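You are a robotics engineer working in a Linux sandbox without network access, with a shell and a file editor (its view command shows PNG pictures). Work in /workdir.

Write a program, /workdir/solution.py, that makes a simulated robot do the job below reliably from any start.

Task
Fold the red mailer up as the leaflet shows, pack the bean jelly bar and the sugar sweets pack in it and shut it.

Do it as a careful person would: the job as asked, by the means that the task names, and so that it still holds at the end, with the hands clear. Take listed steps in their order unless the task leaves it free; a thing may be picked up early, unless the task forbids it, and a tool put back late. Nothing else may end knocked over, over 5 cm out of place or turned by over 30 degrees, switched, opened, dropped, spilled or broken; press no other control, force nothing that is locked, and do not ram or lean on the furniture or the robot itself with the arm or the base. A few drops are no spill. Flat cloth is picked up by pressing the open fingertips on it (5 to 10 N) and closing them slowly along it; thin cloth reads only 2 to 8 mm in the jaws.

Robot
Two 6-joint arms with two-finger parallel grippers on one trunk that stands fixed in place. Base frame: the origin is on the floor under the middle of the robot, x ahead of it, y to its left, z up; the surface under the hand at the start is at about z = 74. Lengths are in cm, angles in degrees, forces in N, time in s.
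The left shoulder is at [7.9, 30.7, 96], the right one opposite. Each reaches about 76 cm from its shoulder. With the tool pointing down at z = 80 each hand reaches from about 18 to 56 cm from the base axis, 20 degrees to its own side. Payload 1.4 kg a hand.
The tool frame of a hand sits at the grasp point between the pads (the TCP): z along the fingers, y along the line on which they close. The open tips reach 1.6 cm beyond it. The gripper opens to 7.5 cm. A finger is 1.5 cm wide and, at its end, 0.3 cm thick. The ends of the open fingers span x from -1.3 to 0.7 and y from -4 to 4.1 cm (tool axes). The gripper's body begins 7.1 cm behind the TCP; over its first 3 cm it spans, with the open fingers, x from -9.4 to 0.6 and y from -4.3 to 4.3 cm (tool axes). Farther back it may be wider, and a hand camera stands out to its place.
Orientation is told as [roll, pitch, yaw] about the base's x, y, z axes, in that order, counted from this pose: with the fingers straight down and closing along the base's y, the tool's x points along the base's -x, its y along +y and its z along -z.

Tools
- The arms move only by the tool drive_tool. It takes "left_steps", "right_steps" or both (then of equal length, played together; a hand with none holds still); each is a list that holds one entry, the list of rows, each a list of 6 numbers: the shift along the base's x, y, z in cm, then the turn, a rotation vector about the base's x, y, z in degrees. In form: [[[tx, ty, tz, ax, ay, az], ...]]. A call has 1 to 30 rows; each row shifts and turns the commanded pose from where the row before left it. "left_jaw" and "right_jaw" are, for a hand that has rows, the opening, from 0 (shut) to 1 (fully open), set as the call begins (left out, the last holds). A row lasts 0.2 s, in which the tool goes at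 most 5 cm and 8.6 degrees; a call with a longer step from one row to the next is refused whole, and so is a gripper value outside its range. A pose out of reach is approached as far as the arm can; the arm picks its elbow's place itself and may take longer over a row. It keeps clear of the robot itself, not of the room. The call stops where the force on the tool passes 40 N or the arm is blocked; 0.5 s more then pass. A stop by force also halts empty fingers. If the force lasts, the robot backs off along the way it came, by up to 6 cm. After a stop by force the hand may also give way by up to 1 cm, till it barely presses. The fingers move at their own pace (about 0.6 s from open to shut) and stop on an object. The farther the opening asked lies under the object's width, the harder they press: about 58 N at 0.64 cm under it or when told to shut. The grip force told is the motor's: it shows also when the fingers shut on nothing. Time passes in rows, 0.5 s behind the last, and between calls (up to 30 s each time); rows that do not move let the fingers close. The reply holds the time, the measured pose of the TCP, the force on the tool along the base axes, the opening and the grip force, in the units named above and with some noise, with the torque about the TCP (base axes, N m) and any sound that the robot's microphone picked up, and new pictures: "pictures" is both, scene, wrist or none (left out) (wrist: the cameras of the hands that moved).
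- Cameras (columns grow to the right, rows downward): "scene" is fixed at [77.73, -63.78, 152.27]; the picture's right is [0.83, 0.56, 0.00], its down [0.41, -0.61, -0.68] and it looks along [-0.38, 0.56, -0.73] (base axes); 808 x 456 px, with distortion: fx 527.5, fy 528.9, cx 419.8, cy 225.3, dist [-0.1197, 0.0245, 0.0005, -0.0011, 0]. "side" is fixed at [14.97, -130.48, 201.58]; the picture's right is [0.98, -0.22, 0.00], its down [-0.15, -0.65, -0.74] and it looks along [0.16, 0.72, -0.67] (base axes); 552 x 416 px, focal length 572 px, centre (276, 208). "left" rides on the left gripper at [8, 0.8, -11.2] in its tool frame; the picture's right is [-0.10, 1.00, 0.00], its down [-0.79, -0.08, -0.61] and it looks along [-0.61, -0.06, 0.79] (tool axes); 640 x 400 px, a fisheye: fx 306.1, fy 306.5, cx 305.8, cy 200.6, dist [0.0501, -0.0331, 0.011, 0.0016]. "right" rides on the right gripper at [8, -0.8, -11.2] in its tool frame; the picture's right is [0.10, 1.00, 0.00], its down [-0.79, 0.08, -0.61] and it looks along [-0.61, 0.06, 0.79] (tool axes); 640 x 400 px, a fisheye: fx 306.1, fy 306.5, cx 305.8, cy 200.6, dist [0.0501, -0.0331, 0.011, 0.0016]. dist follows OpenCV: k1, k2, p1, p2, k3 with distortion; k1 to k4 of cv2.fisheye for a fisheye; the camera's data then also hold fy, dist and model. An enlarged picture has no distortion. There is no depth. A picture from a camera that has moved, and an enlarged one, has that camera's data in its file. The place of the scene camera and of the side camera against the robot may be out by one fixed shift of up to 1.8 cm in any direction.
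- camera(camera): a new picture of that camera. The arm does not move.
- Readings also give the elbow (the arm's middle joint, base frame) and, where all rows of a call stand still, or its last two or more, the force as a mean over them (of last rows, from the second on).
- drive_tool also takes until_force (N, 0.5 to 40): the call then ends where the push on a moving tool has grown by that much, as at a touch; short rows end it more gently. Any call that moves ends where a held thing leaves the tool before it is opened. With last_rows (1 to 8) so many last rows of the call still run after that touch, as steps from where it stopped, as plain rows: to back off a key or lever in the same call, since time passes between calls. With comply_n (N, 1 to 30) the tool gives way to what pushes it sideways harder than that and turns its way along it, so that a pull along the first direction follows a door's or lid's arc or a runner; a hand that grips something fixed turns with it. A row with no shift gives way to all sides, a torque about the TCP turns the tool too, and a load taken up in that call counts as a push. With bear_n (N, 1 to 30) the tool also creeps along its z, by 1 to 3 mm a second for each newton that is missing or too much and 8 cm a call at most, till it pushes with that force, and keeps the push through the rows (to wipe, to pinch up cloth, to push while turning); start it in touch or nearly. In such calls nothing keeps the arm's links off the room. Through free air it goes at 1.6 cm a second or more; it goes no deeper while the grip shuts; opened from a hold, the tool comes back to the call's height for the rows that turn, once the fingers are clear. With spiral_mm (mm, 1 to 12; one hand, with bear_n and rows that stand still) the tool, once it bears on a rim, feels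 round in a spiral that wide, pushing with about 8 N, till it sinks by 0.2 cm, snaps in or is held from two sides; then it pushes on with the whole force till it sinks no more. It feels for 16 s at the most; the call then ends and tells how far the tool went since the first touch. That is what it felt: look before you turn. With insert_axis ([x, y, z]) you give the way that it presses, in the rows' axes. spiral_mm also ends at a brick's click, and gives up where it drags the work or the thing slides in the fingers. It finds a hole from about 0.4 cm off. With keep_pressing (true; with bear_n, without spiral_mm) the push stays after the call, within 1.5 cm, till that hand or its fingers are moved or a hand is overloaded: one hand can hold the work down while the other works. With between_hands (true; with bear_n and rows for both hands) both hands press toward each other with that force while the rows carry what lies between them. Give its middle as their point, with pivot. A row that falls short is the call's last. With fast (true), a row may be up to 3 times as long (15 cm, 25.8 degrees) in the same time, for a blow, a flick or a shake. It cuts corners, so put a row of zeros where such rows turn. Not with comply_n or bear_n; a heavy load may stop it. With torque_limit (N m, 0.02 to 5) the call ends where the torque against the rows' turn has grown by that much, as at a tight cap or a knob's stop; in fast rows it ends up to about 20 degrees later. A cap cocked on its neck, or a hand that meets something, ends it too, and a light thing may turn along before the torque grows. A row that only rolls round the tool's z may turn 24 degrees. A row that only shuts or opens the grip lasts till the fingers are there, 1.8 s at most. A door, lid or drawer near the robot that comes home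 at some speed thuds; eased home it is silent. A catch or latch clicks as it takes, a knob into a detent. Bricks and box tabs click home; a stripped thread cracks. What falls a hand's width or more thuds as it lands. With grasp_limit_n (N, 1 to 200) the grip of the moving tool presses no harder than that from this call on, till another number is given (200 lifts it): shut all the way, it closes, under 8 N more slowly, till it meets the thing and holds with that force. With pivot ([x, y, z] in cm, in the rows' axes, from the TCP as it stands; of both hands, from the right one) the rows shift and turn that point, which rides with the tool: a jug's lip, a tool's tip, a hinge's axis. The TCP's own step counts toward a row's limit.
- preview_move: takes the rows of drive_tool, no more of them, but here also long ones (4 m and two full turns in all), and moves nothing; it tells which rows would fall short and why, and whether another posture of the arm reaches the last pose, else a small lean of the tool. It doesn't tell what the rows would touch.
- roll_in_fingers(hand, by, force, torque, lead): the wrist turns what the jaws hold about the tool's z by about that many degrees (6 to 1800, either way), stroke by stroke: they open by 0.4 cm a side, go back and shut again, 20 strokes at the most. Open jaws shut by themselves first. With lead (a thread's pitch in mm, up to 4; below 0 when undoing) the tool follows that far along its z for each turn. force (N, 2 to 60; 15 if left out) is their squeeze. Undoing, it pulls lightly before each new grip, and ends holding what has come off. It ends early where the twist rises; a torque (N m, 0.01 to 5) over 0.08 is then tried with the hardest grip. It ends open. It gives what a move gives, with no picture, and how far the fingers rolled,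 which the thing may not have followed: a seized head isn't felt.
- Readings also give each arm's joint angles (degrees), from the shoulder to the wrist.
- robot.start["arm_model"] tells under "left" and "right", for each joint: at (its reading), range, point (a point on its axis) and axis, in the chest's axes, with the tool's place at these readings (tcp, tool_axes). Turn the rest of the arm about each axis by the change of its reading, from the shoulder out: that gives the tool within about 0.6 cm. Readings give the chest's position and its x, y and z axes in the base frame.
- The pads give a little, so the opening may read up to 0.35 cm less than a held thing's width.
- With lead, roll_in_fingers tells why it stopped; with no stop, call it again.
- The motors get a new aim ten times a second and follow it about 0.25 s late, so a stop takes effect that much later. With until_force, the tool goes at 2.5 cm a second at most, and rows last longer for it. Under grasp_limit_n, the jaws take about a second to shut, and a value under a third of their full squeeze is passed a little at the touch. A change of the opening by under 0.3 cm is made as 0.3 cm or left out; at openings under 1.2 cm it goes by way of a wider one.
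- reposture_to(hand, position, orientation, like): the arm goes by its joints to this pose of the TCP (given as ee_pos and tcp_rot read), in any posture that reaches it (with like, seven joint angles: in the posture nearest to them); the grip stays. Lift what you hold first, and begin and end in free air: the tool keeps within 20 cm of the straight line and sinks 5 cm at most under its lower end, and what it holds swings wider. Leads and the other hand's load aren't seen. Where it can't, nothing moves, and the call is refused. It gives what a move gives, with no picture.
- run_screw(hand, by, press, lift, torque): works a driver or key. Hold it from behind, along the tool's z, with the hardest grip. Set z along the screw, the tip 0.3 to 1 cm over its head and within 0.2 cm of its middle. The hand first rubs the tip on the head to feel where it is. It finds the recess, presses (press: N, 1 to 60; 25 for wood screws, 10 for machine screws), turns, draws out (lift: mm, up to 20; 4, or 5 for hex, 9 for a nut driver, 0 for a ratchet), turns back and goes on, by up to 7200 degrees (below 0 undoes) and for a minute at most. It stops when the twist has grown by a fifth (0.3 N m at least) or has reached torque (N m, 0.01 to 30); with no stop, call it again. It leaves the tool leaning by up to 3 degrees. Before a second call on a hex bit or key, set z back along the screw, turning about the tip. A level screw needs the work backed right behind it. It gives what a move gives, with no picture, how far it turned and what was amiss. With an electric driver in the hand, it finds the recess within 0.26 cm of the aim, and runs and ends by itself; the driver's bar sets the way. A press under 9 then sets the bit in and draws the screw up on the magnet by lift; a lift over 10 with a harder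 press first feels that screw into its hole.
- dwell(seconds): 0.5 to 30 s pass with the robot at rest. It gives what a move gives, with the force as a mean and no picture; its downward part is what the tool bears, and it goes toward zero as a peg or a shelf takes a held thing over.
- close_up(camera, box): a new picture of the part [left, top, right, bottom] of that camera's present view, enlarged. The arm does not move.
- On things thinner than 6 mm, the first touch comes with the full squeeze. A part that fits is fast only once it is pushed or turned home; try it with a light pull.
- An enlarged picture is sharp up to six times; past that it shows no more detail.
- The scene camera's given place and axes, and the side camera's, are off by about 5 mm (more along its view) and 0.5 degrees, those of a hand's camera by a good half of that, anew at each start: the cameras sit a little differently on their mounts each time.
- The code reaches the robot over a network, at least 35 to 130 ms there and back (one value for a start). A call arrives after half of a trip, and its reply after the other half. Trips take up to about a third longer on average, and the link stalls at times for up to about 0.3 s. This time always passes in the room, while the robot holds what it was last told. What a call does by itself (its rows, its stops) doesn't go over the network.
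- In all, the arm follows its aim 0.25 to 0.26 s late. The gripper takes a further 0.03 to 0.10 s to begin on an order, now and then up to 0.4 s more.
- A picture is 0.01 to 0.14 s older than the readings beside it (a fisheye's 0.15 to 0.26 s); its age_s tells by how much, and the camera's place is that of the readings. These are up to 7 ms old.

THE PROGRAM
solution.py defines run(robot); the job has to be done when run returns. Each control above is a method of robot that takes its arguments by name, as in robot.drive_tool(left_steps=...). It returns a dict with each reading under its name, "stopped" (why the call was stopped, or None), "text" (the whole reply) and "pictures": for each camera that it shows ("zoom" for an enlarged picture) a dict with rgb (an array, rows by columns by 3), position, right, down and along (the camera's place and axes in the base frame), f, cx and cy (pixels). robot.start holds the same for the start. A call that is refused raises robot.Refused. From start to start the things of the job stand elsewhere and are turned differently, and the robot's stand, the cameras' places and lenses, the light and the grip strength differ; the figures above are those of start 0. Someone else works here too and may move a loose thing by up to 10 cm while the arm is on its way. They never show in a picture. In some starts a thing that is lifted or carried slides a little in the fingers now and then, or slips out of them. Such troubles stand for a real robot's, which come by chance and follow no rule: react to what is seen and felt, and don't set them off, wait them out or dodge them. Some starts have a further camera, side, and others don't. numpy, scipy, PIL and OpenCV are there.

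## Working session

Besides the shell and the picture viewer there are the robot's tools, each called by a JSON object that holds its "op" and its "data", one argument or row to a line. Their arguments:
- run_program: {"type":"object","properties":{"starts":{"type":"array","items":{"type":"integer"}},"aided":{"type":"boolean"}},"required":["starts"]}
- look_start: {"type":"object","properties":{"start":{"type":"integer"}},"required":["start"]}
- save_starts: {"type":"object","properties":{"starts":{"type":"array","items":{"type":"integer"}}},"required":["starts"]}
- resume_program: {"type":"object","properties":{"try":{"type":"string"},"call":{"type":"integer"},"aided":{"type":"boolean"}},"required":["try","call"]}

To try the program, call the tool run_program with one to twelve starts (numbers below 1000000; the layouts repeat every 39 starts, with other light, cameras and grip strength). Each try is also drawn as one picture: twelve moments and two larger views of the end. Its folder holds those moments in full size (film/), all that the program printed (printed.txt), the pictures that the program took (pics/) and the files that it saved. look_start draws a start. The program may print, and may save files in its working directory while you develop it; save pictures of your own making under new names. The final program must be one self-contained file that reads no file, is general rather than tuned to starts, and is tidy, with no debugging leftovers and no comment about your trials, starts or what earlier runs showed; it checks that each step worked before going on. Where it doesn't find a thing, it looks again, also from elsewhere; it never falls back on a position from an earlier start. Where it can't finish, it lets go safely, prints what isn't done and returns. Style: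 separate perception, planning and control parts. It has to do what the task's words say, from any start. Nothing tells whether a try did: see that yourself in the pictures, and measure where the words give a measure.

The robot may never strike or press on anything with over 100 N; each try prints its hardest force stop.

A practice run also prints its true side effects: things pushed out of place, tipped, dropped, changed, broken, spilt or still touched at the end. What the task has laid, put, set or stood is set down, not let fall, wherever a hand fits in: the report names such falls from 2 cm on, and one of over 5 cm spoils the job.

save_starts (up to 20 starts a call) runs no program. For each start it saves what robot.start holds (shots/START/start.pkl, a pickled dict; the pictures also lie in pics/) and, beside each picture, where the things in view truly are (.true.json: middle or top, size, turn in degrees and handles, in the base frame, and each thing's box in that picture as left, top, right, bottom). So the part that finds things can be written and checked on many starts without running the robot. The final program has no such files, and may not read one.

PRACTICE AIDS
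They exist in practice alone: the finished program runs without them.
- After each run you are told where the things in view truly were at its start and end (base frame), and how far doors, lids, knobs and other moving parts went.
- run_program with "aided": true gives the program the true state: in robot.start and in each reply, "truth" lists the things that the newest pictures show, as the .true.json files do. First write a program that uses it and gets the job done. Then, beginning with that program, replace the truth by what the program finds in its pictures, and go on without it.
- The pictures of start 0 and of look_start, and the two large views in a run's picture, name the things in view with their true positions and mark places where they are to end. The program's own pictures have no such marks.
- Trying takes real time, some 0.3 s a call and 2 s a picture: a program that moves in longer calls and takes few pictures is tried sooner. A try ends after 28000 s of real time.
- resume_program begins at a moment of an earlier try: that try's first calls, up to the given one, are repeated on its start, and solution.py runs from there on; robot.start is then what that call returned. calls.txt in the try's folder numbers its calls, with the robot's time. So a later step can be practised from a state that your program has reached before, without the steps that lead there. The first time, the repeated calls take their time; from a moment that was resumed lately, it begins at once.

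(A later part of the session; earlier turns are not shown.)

```bash
cd /workdir; cat > tmp/geo.py <<'E'
import json,glob,pickle,numpy as np,collections
D=collections.defaultdict(list)
for s in range(40):
    T={}
    for f in glob.glob(f'shots/{s}/pics/*.true.json'):
        for t in json.load(open(f))['things']: T[t['name']]=t
    m=T['red mailer']
    # refine yaw from inner walls
    a=T.get('red mailer right inner wall');b=T.get('red mailer left inner wall')
    if not(a and b): continue
    v=np.array(a['handles'][0])-b['handles'][0]; yaw=np.arctan2(v[1],v[0])
    R=np.array([[np.cos(yaw),np.sin(yaw),0],[-np.sin(yaw),np.cos(yaw),0],[0,0,1]])
    c=(np.array(a['centre'])+b['centre'])/2; c[2]=74
    for n,t in T.items():
        if not n.startswith('red'): continue
        for k in('centre','pivot','top'):
            if k in t: D[n,k].append(R@(np.array(t[k])-c))
        if 'handles' in t: D[n,'handle'].append(R@(np.array(t['handles'][0])-c))
        if 'axis' in t: D[n,'axis'].append(R@(np.array(t['axis'])))
        if 'shut_open' in t: D[n,'so'].append(t['shut_open']+[t['now']])
for k in sorted(D): print(k,len(D[k]),np.round(np.mean(D[k],0),2),np.round(np.std(D[k],0).max(),2))
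E
python3 tmp/geo.py
cat > solution.py <<'E'
def run(robot):
    r = robot.start
    robot.close_up(camera="scene", box=[70, 10, 350, 310])
    robot.close_up(camera="scene", box=[80, 80, 220, 230])
    robot.close_up(camera="scene", box=[170, 20, 310, 170])
    robot.close_up(camera="scene", box=[120, 130, 290, 300])
    robot.close_up(camera="scene", box=[300, 130, 580, 380])
E
```

```text
('red mailer', 'centre') 20 [-0.01  0.01  0.1 ] 0.04
('red mailer back wall', 'axis') 13 [ 1. -0.  0.] 0.0
('red mailer back wall', 'centre') 13 [0.01 9.81 0.1 ] 0.04
('red mailer back wall', 'pivot') 13 [0.01 6.65 0.1 ] 0.04
('red mailer back wall', 'so') 13 [90.  0.  0.] 0.0
('red mailer front wall', 'axis') 13 [-1.  0.  0.] 0.0
('red mailer front wall', 'centre') 13 [ 0.01 -9.79  0.1 ] 0.03
('red mailer front wall', 'pivot') 13 [ 0.   -6.66  0.1 ] 0.04
('red mailer front wall', 'so') 13 [90.  0.  0.] 0.0
('red mailer inside', 'top') 20 [-0.    0.41  0.3 ] 0.04
('red mailer left back ear', 'axis') 13 [0. 1. 0.] 0.0
('red mailer left back ear', 'centre') 13 [-13.47   9.69   0.1 ] 0.04
('red mailer left back ear', 'handle') 13 [-15.93   9.28   0.1 ] 0.03
('red mailer left back ear', 'pivot') 13 [-10.46   9.89   0.1 ] 0.04
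('red mailer left back ear', 'so') 13 [90.  0.  0.] 0.0
('red mailer left front ear', 'axis') 15 [0. 1. 0.] 0.0
('red mailer left front ear', 'centre') 15 [-13.48  -9.66   0.1 ] 0.04
('red mailer left front ear', 'handle') 15 [-15.93  -9.28   0.1 ] 0.04
('red mailer left front ear', 'pivot') 15 [-10.5   -9.88   0.1 ] 0.04
('red mailer left front ear', 'so') 15 [90.  0.  0.] 0.0
('red mailer left inner wall', 'axis') 20 [0. 1. 0.] 0.0
('red mailer left inner wall', 'centre') 20 [-20.91   0.     0.1 ] 0.03
('red mailer left inner wall', 'handle') 20 [-2.324e+01  1.000e-02  1.000e-01] 0.03
('red mailer left inner wall', 'pivot') 20 [-17.81  -0.     0.1 ] 0.04
('red mailer left inner wall', 'so') 20 [90.  0.  0.] 0.0
('red mailer left lid wing', 'axis') 4 [0. 1. 0.] 0.0
('red mailer left lid wing', 'centre') 4 [-12.06  19.61   0.1 ] 0.04
('red mailer left lid wing', 'handle') 4 [-14.29  21.06   0.1 ] 0.03
('red mailer left lid wing', 'pivot') 4 [-9.7  19.27  0.1 ] 0.05
('red mailer left lid wing', 'so') 4 [90.  0.  0.] 0.0
('red mailer left outer wall', 'axis') 17 [0. 1. 0.] 0.0
('red mailer left outer wall', 'centre') 17 [-14.01   0.     0.1 ] 0.04
('red mailer left outer wall', 'pivot') 17 [-10.83  -0.     0.1 ] 0.03
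('red mailer left outer wall', 'so') 17 [90.  0.  0.] 0.0
('red mailer left wall top', 'axis') 19 [0. 1. 0.] 0.0
('red mailer left wall top', 'centre') 19 [-17.48   0.     0.1 ] 0.04
('red mailer left wall top', 'pivot') 19 [-1.713e+01  1.000e-02  1.000e-01] 0.04
('red mailer left wall top', 'so') 19 [90.  0.  0.] 0.0
('red mailer lid', 'axis') 3 [ 1. -0.  0.] 0.0
('red mailer lid', 'centre') 3 [-0.   19.46  0.1 ] 0.03
('red mailer lid', 'pivot') 3 [1.000e-02 1.296e+01 1.000e-01] 0.03
('red mailer lid', 'so') 3 [90.  0.  0.] 0.0
('red mailer right back ear', 'axis') 13 [-0. -1.  0.] 0.0
('red mailer right back ear', 'centre') 13 [13.5   9.68  0.1 ] 0.04
('red mailer right back ear', 'handle') 13 [15.96  9.27  0.1 ] 0.04
('red mailer right back ear', 'pivot') 13 [10.5   9.87  0.1 ] 0.04
('red mailer right back ear', 'so') 13 [90.  0.  0.] 0.0
('red mailer right front ear', 'axis') 16 [-0. -1.  0.] 0.0
('red mailer right front ear', 'centre') 16 [13.49 -9.66  0.1 ] 0.04
('red mailer right front ear', 'handle') 16 [15.94 -9.28  0.1 ] 0.04
('red mailer right front ear', 'pivot') 16 [10.49 -9.87  0.1 ] 0.04
('red mailer right front ear', 'so') 16 [90.  0.  0.] 0.0
('red mailer right inner wall', 'axis') 20 [-0. -1.  0.] 0.0
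('red mailer right inner wall', 'centre') 20 [20.91 -0.    0.1 ] 0.03
('red mailer right inner wall', 'handle') 20 [2.324e+01 1.000e-02 1.000e-01] 0.03
('red mailer right inner wall', 'pivot') 20 [1.782e+01 1.000e-02 1.000e-01] 0.04
('red mailer right inner wall', 'so') 20 [90.  0.  0.] 0.0
('red mailer right lid wing', 'axis') 5 [ 0. -1.  0.] 0.0
('red mailer right lid wing', 'centre') 5 [12.03 19.6   0.1 ] 0.06
('red mailer right lid wing', 'handle') 5 [14.29 21.03  0.1 ] 0.04
('red mailer right lid wing', 'pivot') 5 [ 9.68 19.26  0.1 ] 0.03
('red mailer right lid wing', 'so') 5 [90.  0.  0.] 0.0
('red mailer right outer wall', 'axis') 16 [-0. -1.  0.] 0.0
('red mailer right outer wall', 'centre') 16 [14.   0.   0.1] 0.04
('red mailer right outer wall', 'pivot') 16 [ 1.084e+01 -1.000e-02  1.000e-01] 0.04
('red mailer right outer wall', 'so') 16 [90.  0.  0.] 0.0
('red mailer right wall top', 'axis') 20 [-0. -1.  0.] 0.0
('red mailer right wall top', 'centre') 20 [17.49 -0.    0.1 ] 0.04
('red mailer right wall top', 'pivot') 20 [17.14  0.    0.1 ] 0.04
('red mailer right wall top', 'so') 20 [90.  0.  0.] 0.0
('red mailer tuck flap', 'axis') 1 [ 1. -0.  0.] 0.0
('red mailer tuck flap', 'centre') 1 [ 0.05 28.73  0.1 ] 0.0
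('red mailer tuck flap', 'handle') 1 [-2.000e-02  3.075e+01  1.000e-01] 0.0
('red mailer tuck flap', 'pivot') 1 [ 0.  25.9  0.1] 0.0
('red mailer tuck flap', 'so') 1 [90.  0.  0.] 0.0
```

{"op": "run_program", "data": {
  "starts": [3]
}}

```text
start 3: the program ran to its end; ended at 1 s after 5 calls; force stops 0; side effects: none; picture: runs/003_start3/film.png
truly, at the start (base frame, cm): red mailer middle [41.5, 0.1, 74.1], turned -118.0 degrees; bean jelly bar middle [59.3, 24.3, 74.9], turned 141.0 degrees; red mailer inside top [41.8, 0.0, 74.3], turned -118.0 degrees; sugar sweets pack middle [44.5, -32.8, 74.9], turned -173.0 degrees; red mailer right inner wall middle [31.7, -18.4, 74.1], turned to 0.0 degrees (shut 90.0, open 0.0); red mailer right wall top middle [33.3, -15.3, 74.1], turned to 0.0 degrees (shut 90.0, open 0.0); red mailer right back ear middle [43.7, -16.3, 74.1], turned to 0.0 degrees (shut 90.0, open 0.0); red mailer right outer wall middle [34.9, -12.2, 74.1], turned to 0.0 degrees (shut 90.0, open 0.0); red mailer right lid wing middle [53.2, -19.6, 74.1], turned to 0.0 degrees (shut 90.0, open 0.0); red mailer right front ear middle [26.6, -7.3, 74.1], turned to -0.0 degrees (shut 90.0, open 0.0); red mailer back wall middle [50.1, -4.4, 74.1], turned to -0.0 degrees (shut 90.0, open 0.0); red mailer lid middle [58.7, -8.9, 74.1], turned to -0.0 degrees (shut 90.0, open 0.0); red mailer front wall middle [32.8, 4.7, 74.1], turned to 0.0 degrees (shut 90.0, open 0.0); red mailer tuck flap middle [66.9, -13.2, 74.1], turned to -0.0 degrees (shut 90.0, open 0.0); red mailer left front ear middle [39.2, 16.6, 74.1], turned to -0.0 degrees (shut 90.0, open 0.0); red mailer left back ear middle [56.3, 7.6, 74.1], turned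 to 0.0 degrees (shut 90.0, open 0.0)
truly, at the end (base frame, cm): red mailer middle [41.5, 0.1, 74.1], turned -118.0 degrees; bean jelly bar middle [59.3, 24.3, 74.9], turned 141.0 degrees; red mailer inside top [41.8, 0.0, 74.3], turned -118.0 degrees; sugar sweets pack middle [44.5, -32.8, 74.9], turned -173.0 degrees; red mailer right inner wall middle [31.7, -18.4, 74.1], turned to 0.0 degrees (shut 90.0, open 0.0); red mailer right wall top middle [33.3, -15.3, 74.1], turned to 0.0 degrees (shut 90.0, open 0.0); red mailer right back ear middle [43.7, -16.3, 74.1], turned to 0.0 degrees (shut 90.0, open 0.0); red mailer right outer wall middle [34.9, -12.2, 74.1], turned to 0.0 degrees (shut 90.0, open 0.0); red mailer right lid wing middle [53.2, -19.6, 74.1], turned to 0.0 degrees (shut 90.0, open 0.0); red mailer right front ear middle [26.6, -7.3, 74.1], turned to -0.0 degrees (shut 90.0, open 0.0); red mailer back wall middle [50.1, -4.4, 74.1], turned to -0.0 degrees (shut 90.0, open 0.0); red mailer lid middle [58.7, -8.9, 74.1], turned to -0.0 degrees (shut 90.0, open 0.0); red mailer front wall middle [32.8, 4.7, 74.1], turned to 0.0 degrees (shut 90.0, open 0.0); red mailer tuck flap middle [66.9, -13.2, 74.1], turned to -0.0 degrees (shut 90.0, open 0.0); red mailer left front ear middle [39.2, 16.6, 74.1], turned to -0.0 degrees (shut 90.0, open 0.0); red mailer left back ear middle [56.3, 7.6, 74.1], turned to 0.0 degrees (shut 90.0, open 0.0)
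truly, parts that move: red mailer right inner wall turns from 90 (shut) to 0 (open) degrees: 0 at the start, 0 to 0 on the way, 0 at the end; red mailer right wall top turns from 90 (shut) to 0 (open) degrees: 0 at the start, 0 to 0 on the way, 0 at the end; red mailer right back ear turns from 90 (shut) to 0 (open) degrees: 0 at the start, 0 to 0 on the way, 0 at the end; red mailer right outer wall turns from 90 (shut) to 0 (open) degrees: 0 at the start, 0 to 0 on the way, 0 at the end; red mailer right lid wing turns from 90 (shut) to 0 (open) degrees: 0 at the start, 0 to 0 on the way, 0 at the end; red mailer right front ear turns from 90 (shut) to 0 (open) degrees: -0 at the start, -0 to -0 on the way, -0 at the end; red mailer back wall turns from 90 (shut) to 0 (open) degrees: -0 at the start, -0 to -0 on the way, -0 at the end; red mailer lid turns from 90 (shut) to 0 (open) degrees: -0 at the start, -0 to -0 on the way, -0 at the end
```

```bash
cd /workdir; ls -R runs/003_start3; cat runs/003_start3/calls.txt; cat runs/003_start3/pics/001*.json; python3 -c "
from PIL import Image;import glob
for f in sorted(glob.glob('runs/003_start3/pics/*.png')): print(f,Image.open(f).size)"
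```

```text
runs/003_start3:
calls.txt
film
film.png
pics
printed.txt
solution.py

runs/003_start3/film:
00_0s.png
01_0s.png
02_0s.png
03_0s.png
04_0s.png
05_0s.png
06_1s.png
07_1s.png
08_1s.png
09_1s.png
10_1s.png
11_1s.png

runs/003_start3/pics:
000_left.json
000_left.png
000_right.json
000_right.png
000_scene.json
000_scene.png
000_side.json
000_side.png
001_zoom.json
001_zoom.png
002_zoom.json
002_zoom.png
003_zoom.json
003_zoom.png
004_zoom.json
004_zoom.png
005_zoom.json
005_zoom.png
1 0.1 s close_up
2 0.2 s close_up
3 0.3 s close_up
4 0.4 s close_up
5 0.5 s close_up
{"position": [19.72, 53.73, 160.6], "right": [-0.8934, -0.4493, 0.0], "down": [-0.3542, 0.7042, -0.6154], "along": [0.2765, -0.5498, -0.7882], "f": 824.3, "cx": 654.8, "cy": 328.2, "age_s": 0.025}runs/003_start3/pics/000_left.png (640, 400)
runs/003_start3/pics/000_right.png (640, 400)
runs/003_start3/pics/000_scene.png (808, 456)
runs/003_start3/pics/000_side.png (552, 416)
runs/003_start3/pics/001_zoom.png (808, 455)
runs/003_start3/pics/002_zoom.png (808, 455)
runs/003_start3/pics/003_zoom.png (808, 455)
runs/003_start3/pics/004_zoom.png (808, 455)
runs/003_start3/pics/005_zoom.png (808, 455)
```

View /workdir/runs/003_start3/pics/002_zoom.png

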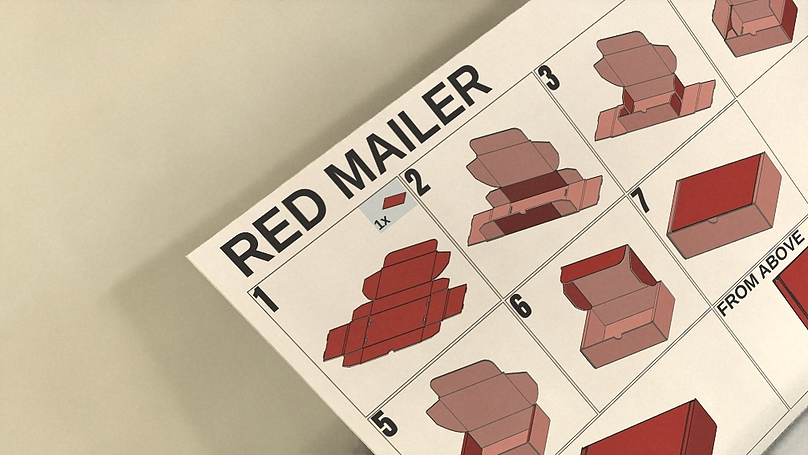

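View /workdir/runs/003_start3/pics/003_zoom.png

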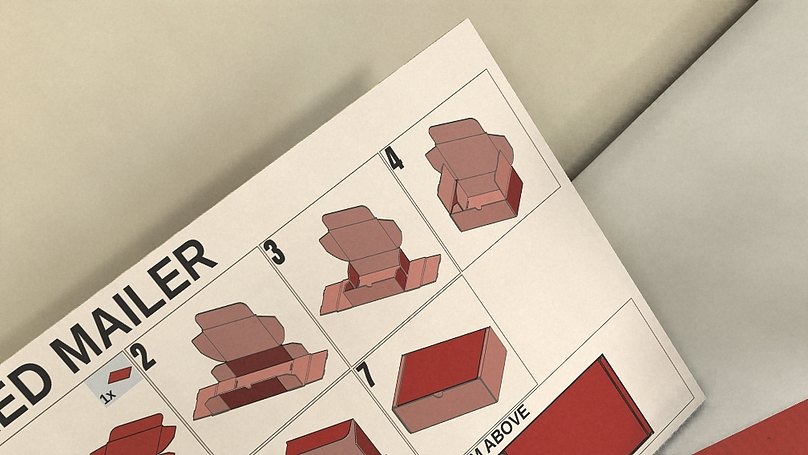

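View /workdir/runs/003_start3/pics/004_zoom.png

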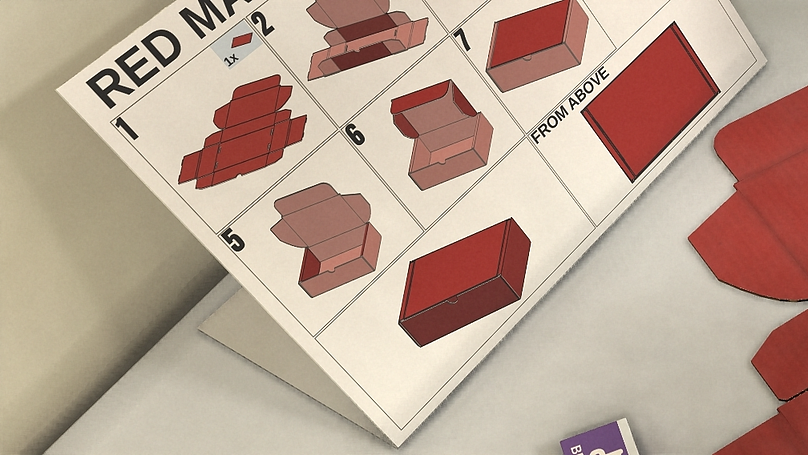

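View /workdir/runs/003_start3/pics/005_zoom.png

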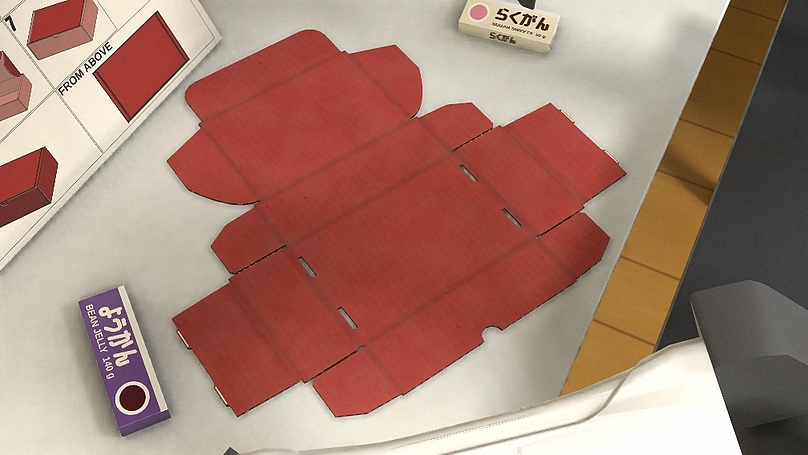

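```bash
cd /workdir; mkdir -p dev; cat > dev/cam.py <<'E'
import numpy as np, cv2, json
from PIL import Image
def load(path):
    d=json.load(open(path.replace('.png','.json')))
    for k in('position','right','down','along','dist'):
        if k in d: d[k]=np.array(d[k],float)
    d['rgb']=np.array(Image.open(path).convert('RGB'))
    return d
def project(c,P):
    P=np.asarray(P,float)-c['position']
    x,y,z=P@c['right'],P@c['down'],P@c['along']
    m=c.get('model');fx=c['f'];fy=c.get('fy',fx)
    if m=='fisheye':
        r=np.hypot(x,y)+1e-12;t=np.arctan2(r,z);k=c['dist'];t2=t*t
        s=t*(1+t2*(k[0]+t2*(k[1]+t2*(k[2]+t2*k[3]))))/r
        a,b=x*s,y*s
    else:
        a,b=x/z,y/z
        if m=='radial':
            k1,k2,p1,p2,k3=c['dist'];r2=a*a+b*b;s=1+r2*(k1+r2*(k2+r2*k3))
            a,b=a*s+2*p1*a*b+p2*(r2+2*a*a),b*s+p1*(r2+2*b*b)+2*p2*a*b
    return np.stack([fx*a+c['cx'],fy*b+c['cy']],-1)
E
cat > tmp/rect.py <<'E'
import sys; sys.path.insert(0,'dev')
from cam import *
c=load('runs/003_start3/pics/005_zoom.png')
# homography from known corners is better, but first a plain rectification
yaw=np.radians(-117.7);o=np.array([41.5,0.1,74.2])
S=22
X,Y=np.meshgrid(np.arange(-27,27,1/S),np.arange(34,-16,-1/S))
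P=o+X[...,None]*[np.cos(yaw),np.sin(yaw),0]+Y[...,None]*[-np.sin(yaw),np.cos(yaw),0]
uv=project(c,P).astype(np.float32)
im=cv2.remap(c['rgb'],uv[...,0],uv[...,1],cv2.INTER_CUBIC)
Image.fromarray(im).save('tmp/rect.png')
E
python3 tmp/rect.py
cat > solution.py <<'E'
import numpy as np
def show(r, tag):
    print(tag, 't', r['t'], r['stopped'], r['right_ee_pos'], r['right_tcp_rot'], r['right_ft_force'], r['right_joint angles'])
def run(robot):
    import os, time
    print(os.getcwd(), os.listdir('.'), [a for a in dir(robot) if not a.startswith('_')])
    show(robot.start, 'start')
    r = robot.drive_tool(right_steps=[[[0,0,0,0,0,0]]]); show(r,'zero'); print(r['text']); print(r.keys())
    for i in range(3):
        r = robot.drive_tool(right_steps=[[[0,0,0,0,0,0]]]); show(r,'zero')
    for i in range(6):
        r = robot.drive_tool(right_steps=[[[0.2,0,0,0,0,0]]]); show(r,'+.2x')
    for i in range(6):
        r = robot.drive_tool(right_steps=[[[0,0,-0.2,0,0,0]]]); show(r,'-.2z')
    for i in range(6):
        r = robot.drive_tool(right_steps=[[[0,0,0.2,0,0,0]]]); show(r,'+.2z')
    for i in range(6):
        r = robot.drive_tool(right_steps=[[[0,0.2,0,0,0,0]]]); show(r,'+.2y')
    r = robot.drive_tool(right_steps=[[[1,2,-1,0,0,0]]*10]); show(r,'10,20,-10')
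    r = robot.dwell(seconds=1); show(r,'dwell')
    r = robot.drive_tool(right_steps=[[[-1,-2,1,0,0,0]]*10]); show(r,'back')
    r = robot.dwell(seconds=1); show(r,'dwell')
    print(robot.preview_move(right_steps=[[[10,20,-10,0,0,0]]])['text'])
    for i in range(3):
        r = robot.drive_tool(right_steps=[[[0,0,0,0,0,0]]], pictures='both'); show(r,'zero')
    print(r['text'])
    robot.close_up(camera="scene", box=[450, 20, 620, 140])
    robot.close_up(camera="scene", box=[330, 130, 480, 230])
    robot.close_up(camera="scene", box=[300, 240, 430, 370])
    robot.close_up(camera="scene", box=[400, 260, 560, 360])
    robot.close_up(camera="scene", box=[440, 170, 580, 260])
E
```

```text
(no output)
```

{"op": "run_program", "data": {
  "starts": [3],
  "aided": true
}}

```text
start 3: the program ran to its end; ended at 33 s after 41 calls; force stops 0; side effects: none; picture: runs/004_start3/film.png
truly, at the start (base frame, cm): red mailer middle [41.5, 0.1, 74.1], turned -118.0 degrees; bean jelly bar middle [59.3, 24.3, 74.9], turned 141.0 degrees; red mailer inside top [41.8, 0.0, 74.3], turned -118.0 degrees; sugar sweets pack middle [44.5, -32.8, 74.9], turned -173.0 degrees; red mailer right inner wall middle [31.7, -18.4, 74.1], turned to 0.0 degrees (shut 90.0, open 0.0); red mailer right wall top middle [33.3, -15.3, 74.1], turned to 0.0 degrees (shut 90.0, open 0.0); red mailer right back ear middle [43.7, -16.3, 74.1], turned to 0.0 degrees (shut 90.0, open 0.0); red mailer right outer wall middle [34.9, -12.2, 74.1], turned to 0.0 degrees (shut 90.0, open 0.0); red mailer right lid wing middle [53.2, -19.6, 74.1], turned to 0.0 degrees (shut 90.0, open 0.0); red mailer right front ear middle [26.6, -7.3, 74.1], turned to -0.0 degrees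 (shut 90.0, open 0.0); red mailer back wall middle [50.1, -4.4, 74.1], turned to -0.0 degrees (shut 90.0, open 0.0); red mailer lid middle [58.7, -8.9, 74.1], turned to -0.0 degrees (shut 90.0, open 0.0); red mailer front wall middle [32.8, 4.7, 74.1], turned to 0.0 degrees (shut 90.0, open 0.0); red mailer tuck flap middle [66.9, -13.2, 74.1], turned to -0.0 degrees (shut 90.0, open 0.0); red mailer left front ear middle [39.2, 16.6, 74.1], turned to -0.0 degrees (shut 90.0, open 0.0); red mailer left back ear middle [56.3, 7.6, 74.1], turned to 0.0 degrees (shut 90.0, open 0.0)
truly, at the end (base frame, cm): red mailer middle [41.5, 0.1, 74.1], turned -118.0 degrees; bean jelly bar middle [59.3, 24.3, 74.9], turned 141.0 degrees; red mailer inside top [41.8, 0.0, 74.3], turned -118.0 degrees; sugar sweets pack middle [44.5, -32.8, 74.9], turned -173.0 degrees; red mailer right inner wall middle [31.7, -18.4, 74.1], turned to 0.0 degrees (shut 90.0, open 0.0); red mailer right wall top middle [33.3, -15.3, 74.1], turned to 0.0 degrees (shut 90.0, open 0.0); red mailer right back ear middle [43.7, -16.3, 74.1], turned to 0.0 degrees (shut 90.0, open 0.0); red mailer right outer wall middle [34.9, -12.2, 74.1], turned to 0.0 degrees (shut 90.0, open 0.0); red mailer right lid wing middle [53.2, -19.6, 74.1], turned to 0.0 degrees (shut 90.0, open 0.0); red mailer right front ear middle [26.6, -7.3, 74.1], turned to -0.0 degrees (shut 90.0, open 0.0); red mailer back wall middle [50.1, -4.4, 74.1], turned to -0.0 degrees (shut 90.0, open 0.0); red mailer lid middle [58.7, -8.9, 74.1], turned to -0.0 degrees (shut 90.0, open 0.0); red mailer left front ear middle [39.2, 16.6, 74.1], turned to -0.0 degrees (shut 90.0, open 0.0); red mailer front wall middle [32.8, 4.7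, 74.1], turned to 0.0 degrees (shut 90.0, open 0.0); red mailer tuck flap middle [66.9, -13.2, 74.1], turned to -0.0 degrees (shut 90.0, open 0.0); red mailer left inner wall middle [51.2, 18.7, 74.1], turned to 0.0 degrees (shut 90.0, open 0.0)
truly, parts that move: red mailer right inner wall turns from 90 (shut) to 0 (open) degrees: 0 at the start, 0 to 0 on the way, 0 at the end; red mailer right wall top turns from 90 (shut) to 0 (open) degrees: 0 at the start, 0 to 0 on the way, 0 at the end; red mailer right back ear turns from 90 (shut) to 0 (open) degrees: 0 at the start, 0 to 0 on the way, 0 at the end; red mailer right outer wall turns from 90 (shut) to 0 (open) degrees: 0 at the start, 0 to 0 on the way, 0 at the end; red mailer right lid wing turns from 90 (shut) to 0 (open) degrees: 0 at the start, 0 to 0 on the way, 0 at the end; red mailer right front ear turns from 90 (shut) to 0 (open) degrees: -0 at the start, -0 to -0 on the way, -0 at the end; red mailer back wall turns from 90 (shut) to 0 (open) degrees: -0 at the start, -0 to -0 on the way, -0 at the end; red mailer lid turns from 90 (shut) to 0 (open) degrees: -0 at the start, -0 to -0 on the way, -0 at the end
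, -1.6] [14.4, 25.7, 0.0, 79.9, 74.1, 89.6, 14.4]
+.2z t 17.6 None [39.18, -20.25, 95.16] [0.5, -0.3, 0.0] [-3.8, -1.5, -1.1] [14.4, 25.7, 0.0, 79.3, 74.5, 89.6, 14.4]
+.2y t 18.4 None [39.21, -20.09, 95.31] [0.5, -0.3, 0.2] [-6.0, -2.2, -1.6] [14.6, 25.8, 0.0, 78.9, 74.8, 89.6, 14.4]
+.2y t 19.2 None [39.27, -20.03, 95.34] [0.6, -0.4, 0.0] [-3.4, -1.9, -0.4] [14.6, 25.9, 0.0, 78.7, 74.9, 89.5, 14.6]
+.2y t 20.0 None [39.22, -19.83, 95.35] [0.6, -0.4, 0.0] [-3.0, -0.1, -1.2] [14.9, 25.9, 0.0, 78.7, 74.9, 89.5, 14.9]
+.2y t 20.8 None [39.21, -19.78, 95.35] [0.6, -0.4, 0.0] [-3.2, -2.3, -0.8] [15.0, 25.9, 0.0, 78.6, 74.9, 89.5, 15.0]
+.2y t 21.6 None [39.26, -19.55, 95.28] [0.6, -0.4, 0.0] [-0.7, -0.9, -0.4] [15.3, 26.1, 0.0, 78.5, 74.9, 89.5, 15.3]
+.2y t 22.4 None [39.17, -19.37, 95.27] [0.6, -0.3, 0.0] [-5.7, -1.9, -2.0] [15.6, 26.1, 0.0, 78.5, 74.9, 89.5, 15.6]
10,20,-10 t 24.6 None [46.27, -5.43, 88.69] [1.1, -0.5, 0.0] [-3.1, -1.8, -0.5] [28.6, 65.7, 0.0, 24.6, 88.8, 89.3, 28.5]
dwell t 26.2 None [46.27, -5.42, 88.69] [1.1, -0.5, 0.1] [-1.9, -2.3, -0.1] [28.6, 65.7, 0.0, 24.6, 88.7, 89.3, 28.5]
back t 28.8 None [36.47, -25.14, 97.7] [0.4, -0.3, -0.2] [3.4, 0.9, 1.2] [7.8, 17.3, 0.0, 85.2, 77.2, 89.7, 7.9]
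dwell t 30.4 None [36.47, -25.14, 97.7] [0.4, -0.2, -0.2] [2.9, 1.2, 1.0] [7.7, 17.3, 0.0, 85.2, 77.2, 89.7, 7.9]
every row is in reach
zero t 31.2 None [36.46, -25.15, 97.7] [0.4, -0.2, -0.2] [3.4, 0.5, 1.2] [7.7, 17.3, 0.0, 85.2, 77.2, 89.7, 7.9]
zero t 32.1 None [36.46, -25.15, 97.7] [0.4, -0.2, -0.2] [2.0, 1.0, 1.1] [7.7, 17.3, 0.0, 85.2, 77.2, 89.7, 7.9]
zero t 32.9 None [36.46, -25.15, 97.7] [0.4, -0.2, -0.2] [2.9, 0.3, 0.8] [7.7, 17.3, 0.0, 85.2, 77.2, 89.7, 7.9]
t: 32.9
left_ee_pos: [26.84, 45.93, 95.13]
left_tcp_rot: [0.5, 0.6, 0.2]
left_ft_force: [0.5, -0.6, -0.4]
left_mean force: [0.03, -0.1, 0.08]
left_torque: [0.0, 0.01, -0.03]
left_finger_gap: 7.5
left_gripper_force: 0.1
left_joint angles: [-31.9, 6.4, 0.0, 104.5, 69.3, 90.7, -31.6]
left_elbow: [10.2, 32.61, 122.2]
right_ee_pos: [36.46, -25.15, 97.7]
right_tcp_rot: [0.4, -0.2, -0.2]
right_ft_force: [2.9, 0.3, 0.8]
right_mean force: [3.06, 0.79, 0.87]
right_torque: [-0.05, -0.05, -0.03]
right_finger_gap: 7.5
right_gripper_force: 0.0
right_joint angles: [7.7, 17.3, 0.0, 85.2, 77.2, 89.7, 7.9]
right_elbow: [15.8, -28.69, 121.21]
right joints allow a turn about the tool's z of: [110.0, -130.0]
chest position: [0.01, -0.0, 96.0]
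chest axes: [[1.0, 0.0, 0.0], [0.0, 1.0, 0.0], [0.0, 0.0, 1.0]]
```

View /workdir/tmp/rect.png

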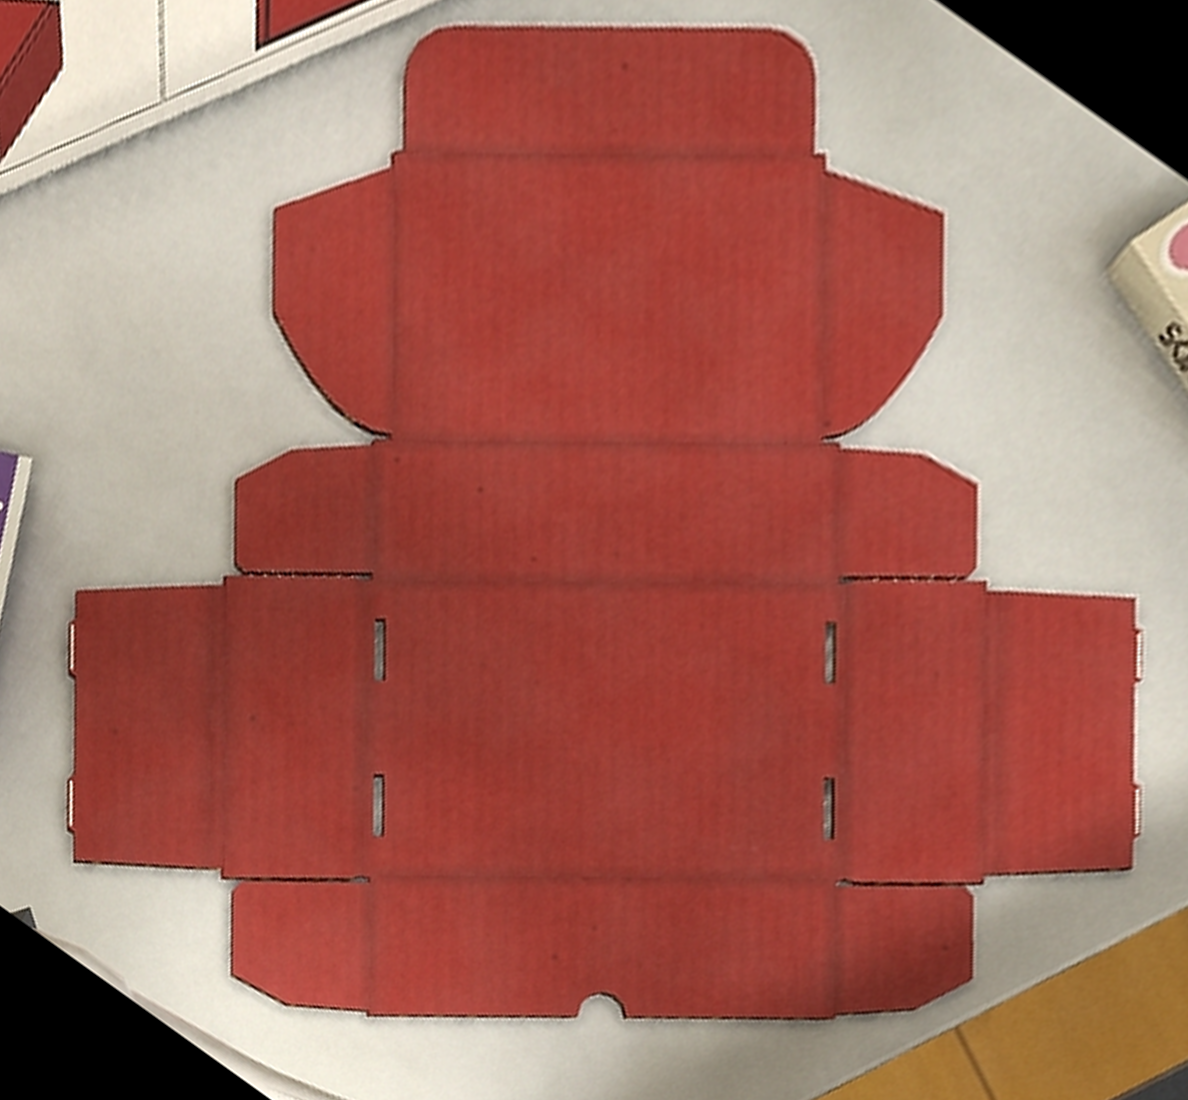

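```bash
cd /workdir; head -c 5500 runs/004_start3/printed.txt | cut -c1-400; ls runs/004_start3/pics | tail -14
```

```text
/workdir/runs/004_start3 ['.link', 'solution.py', 'printed.txt', 'pics'] ['Refused', 'start']
start t 0.0 None [38.05, -20.37, 95.19] [0.5, 0.0, 0.0] [-0.1, -0.3, 0.0] [14.6, 23.3, 0.0, 82.8, 73.8, 89.6, 14.6]
zero t 0.8 None [38.06, -20.38, 95.19] [0.5, 0.0, 0.0] [0.3, 0.7, -0.2] [14.6, 23.3, 0.0, 82.8, 73.8, 89.5, 14.6]
t: 0.8
left_ee_pos: [26.84, 45.93, 95.13]
left_tcp_rot: [0.5, 0.6, 0.2]
left_ft_force: [0.3, 0.2, 0.3]
left_mean force: [0.13, -0.37, -0.39]
left_torque: [0.03, 0.01, 0.0]
left_finger_gap: 7.5
left_gripper_force: 0.1
left_joint angles: [-31.9, 6.4, 0.0, 104.5, 69.3, 90.7, -31.6]
left_elbow: [10.2, 32.61, 122.2]
right_ee_pos: [38.06, -20.38, 95.19]
right_tcp_rot: [0.5, 0.0, 0.0]
right_ft_force: [0.3, 0.7, -0.2]
right_mean force: [0.91, 0.06, 0.43]
right_torque: [-0.01, 0.0, 0.01]
right_finger_gap: 7.5
right_gripper_force: 0.1
right_joint angles: [14.6, 23.3, 0.0, 82.8, 73.8, 89.5, 14.6]
right_elbow: [18.02, -26.9, 120.18]
right joints allow a turn about the tool's z of: [100.0, -140.0]
chest position: [0.01, -0.0, 96.0]
chest axes: [[1.0, 0.0, 0.0], [0.0, 1.0, 0.0], [0.0, 0.0, 1.0]]
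dict_keys(['stopped', 'text', 't', 'left_ee_pos', 'left_tcp_rot', 'left_ft_force', 'left_mean force', 'left_torque', 'left_finger_gap', 'left_gripper_force', 'left_joint angles', 'left_elbow', 'right_ee_pos', 'right_tcp_rot', 'right_ft_force', 'right_mean force', 'right_torque', 'right_finger_gap', 'right_gripper_force', 'right_joint angles', 'right_elbow', "right joints allow a turn about the too
zero t 1.6 None [38.06, -20.38, 95.19] [0.5, 0.0, 0.0] [-0.3, 1.0, 0.3] [14.6, 23.3, 0.0, 82.8, 73.8, 89.5, 14.6]
zero t 2.4 None [38.06, -20.38, 95.19] [0.5, 0.0, 0.0] [0.5, 0.3, -0.1] [14.6, 23.3, 0.0, 82.8, 73.8, 89.5, 14.6]
zero t 3.2 None [38.06, -20.38, 95.19] [0.5, 0.0, 0.0] [0.6, 0.9, 0.2] [14.6, 23.3, 0.0, 82.8, 73.8, 89.5, 14.6]
+.2x t 4.1 None [38.07, -20.42, 95.19] [0.5, 0.0, -0.1] [-2.7, -0.6, -0.8] [14.5, 23.3, 0.0, 82.8, 73.8, 89.6, 14.6]
+.2x t 4.8 None [38.4, -20.34, 95.35] [0.6, -0.4, -0.1] [-4.8, -0.6, -1.4] [14.5, 23.7, 0.0, 81.8, 73.9, 89.6, 14.6]
+.2x t 5.7 None [38.56, -20.32, 95.24] [0.5, -0.3, -0.1] [-0.4, 0.2, 0.2] [14.5, 24.2, 0.0, 81.3, 74.1, 89.6, 14.5]
+.2x t 6.5 None [38.75, -20.29, 95.26] [0.5, -0.3, -0.1] [-4.5, -0.9, -2.1] [14.5, 24.5, 0.0, 80.8, 74.2, 89.6, 14.5]
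+.2x t 7.2 None [38.94, -20.27, 95.38] [0.6, -0.4, -0.1] [-3.9, -0.2, -1.7] [14.4, 24.9, 0.0, 80.0, 74.6, 89.6, 14.5]
+.2x t 8.0 None [39.13, -20.23, 95.32] [0.6, -0.4, 0.0] [-4.2, -0.5, -0.8] [14.4, 25.4, 0.0, 79.5, 74.6, 89.6, 14.4]
-.2z t 8.8 None [39.14, -20.21, 95.2] [0.5, -0.3, 0.0] [-3.6, 0.1, -1.7] [14.4, 25.6, 0.0, 79.5, 74.6, 89.6, 14.5]
-.2z t 9.6 None [39.19, -20.2, 95.18] [0.6, -0.5, 0.0] [-0.5, 0.3, 1.0] [14.4, 25.6, 0.0, 79.5, 74.3, 89.6, 14.5]
-.2z t 10.4 None [39.26, -20.2, 94.99] [0.6, -0.5, 0.0] [-0.6, 1.2, 0.2] [14.4, 25.7, 0.0, 79.8, 73.9, 89.6, 14.5]
-.2z t 11.2 None [39.21, -20.19, 94.78] [0.6, -0.4, -0.1] [-0.2, 1.1, 1.6] [14.4, 25.7, 0.0, 80.3, 73.5, 89.6, 14.4]
-.2z t 12.0 None [39.22, -20.19, 94.56] [0.6, -0.5, -0.1] [1.7, 1.3, 1.8] [14.4, 25.6, 0.0, 80.8, 73.0, 89.6, 14.5]
-.2z t 12.8 None [39.28, -20.19, 94.46] [0.6, -0.6, -0.1] [2.4, 1.0, 3.3] [14.4, 25.7, 0.0, 80.9, 72.7, 89.6, 14.4]
+.2z t 13.6 None [39.25, -20.19, 94.44] [0.6, -0.5, -0.1] [-1.1, 0.6, 0.2] [14.4, 25.7, 0.0, 80.9, 72.7, 89.6, 14.4]
+.2z t 14.4 None [39.2, -20.23, 94.46] [0.6, -0.4, -0.1] [-2.9, 0.8, -1.1] [14.4, 25.7, 0.0, 80.9, 72.9, 89.6, 14.4]
+.2z t 15.2 None [39.14, -20.29, 94.56] [0.5, -0.2, 0.0] [-1.1, 0.1, -1.3] [14.3, 25.7, 0.0, 80.8, 73.2, 89.6, 14.4]
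+.2z t 16.0 None [39.16, -20.26, 94.75] [0.5, -0.2, 0.0] [-6.1, -1.2, -2.6] [14.3, 25.7, 0.0, 80.3, 73.6, 89.6, 14.4]
+.2z t 16.8 None [39.12, -20.23, 94.92] [0.5, -0.1, 0.0] [-3.6, -0.9, -1.6] [14.4, 25.7, 0.0, 79.9, 74.1, 89.6, 14.4]
+.2z t 17.6 None [39.18, -20.25, 95.16] [0.5, -0.3, 0.0] [-3.8, -1.5, -1.1] [14.4, 25.7, 0.0, 79.3, 74.5, 89.6, 14.4]
+.2y t 18.4 None [39.21, -20.09, 95.31] [0.5, -0.3, 0.2] [-6.0, -2.2, -1.6] [14.6, 25.8, 0.0, 78.9, 74.8, 89.6, 14.4]
+.2y t 19.2 None [39.27, -20.03, 95.34] [0.6, -0.4, 0.0] [-3.4, -1.9, -0.4] [14.6, 25.9, 0.0, 78.7, 74.9, 89.5, 14.6]
+.2y t 20.0 None [39.22, -19.83, 95.35] [0.6, -0.4, 0.0] [-3.0, -0.1, -1.2] [14.9, 25.9, 0.0, 78.7, 74.9, 89.5, 14.9]
+.2y t 20.8 None [39.21, -19.78, 95.35] [0.6, -0.4, 0.0] [-3.2, -2.3, -0.8] [15.0, 25.9, 0.0, 78.6, 74.9, 89.5, 15.0]
+.2y t 21.6 None [39.26, -19.55, 95.28] [0.6, -0.4, 0.0] [-0.7, -0.9, -0.4] [15.3, 26.1, 0.0, 78.5, 74.9, 89.5, 15.3]
+.2y t 22.4 None [39.17, -19.37, 95.27] [0.6, -0.3, 0.0] [-5.7, -1.9, -2.0] [15.6, 26.1, 0.0, 78.5, 74.9, 89.5, 15.6]
10,20,-10 t 24.6 None [46.27, -5.43, 88.69] [1.1, -0.5, 0.0] [-3.1, -1.8, -0.5] [28.6, 65.7, 0.0, 24.6, 88.8, 89.3, 28.5]
dwell t 26.2 None [46.27, -5.42, 88.69] [1.1, -0.5, 0.1] [-1.9, -2.3, -0.1] [28.6, 65.7, 0.0, 24.6, 88.7, 89.3, 28.5]
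back t 28.8 None [36.47, -25.14, 97.7] [0.4, -0.3, -0.2] [3.4, 0.9, 1.2] [7.8, 17.3, 0.0, 85.2, 77.2, 89.7, 7.9]
dwell t 30.4 None [36.47, -25.14, 97.7] [0.4, -0.2, -0.2] [2.9, 1.2, 1.0] [7.7, 17.3, 0.0, 85.2, 77.2, 89.7, 7.9]
every row is in reach
zero t 31.2 None [36.46, -25.15, 97.7] [0.4, -0.2, -0.2] [3.4, 0.5, 1.2] [7.7, 17.3, 0.0, 85.2, 77.2, 89.7, 7.9]
zero t 32.1 None [36.46, -25.15, 97.7] [0.4, -0.2, -0.2] [2.0, 1.0, 1.1] [7.7, 17.3, 0.0, 85.2, 77.2, 89.7, 7.9]
zero t 32.9 None [36.46, -25.15, 97.7] [0.4, -0.2, -0
041_right.json
041_right.png
041_scene.json
041_scene.png
042_zoom.json
042_zoom.png
043_zoom.json
043_zoom.png
044_zoom.json
044_zoom.png
045_zoom.json
045_zoom.png
046_zoom.json
046_zoom.png
```

```bash
cd /workdir; python3 -c "
from PIL import Image;import glob
fs=sorted(glob.glob('runs/004_start3/pics/*zoom.png'))
M=Image.new('RGB',(1616,910))
for i,k in enumerate([0,2,3,4]): M.paste(Image.open(fs[k]),((i%2)*808,(i//2)*455))
M.save('tmp/a.png')"
```

```text
(no output)
```

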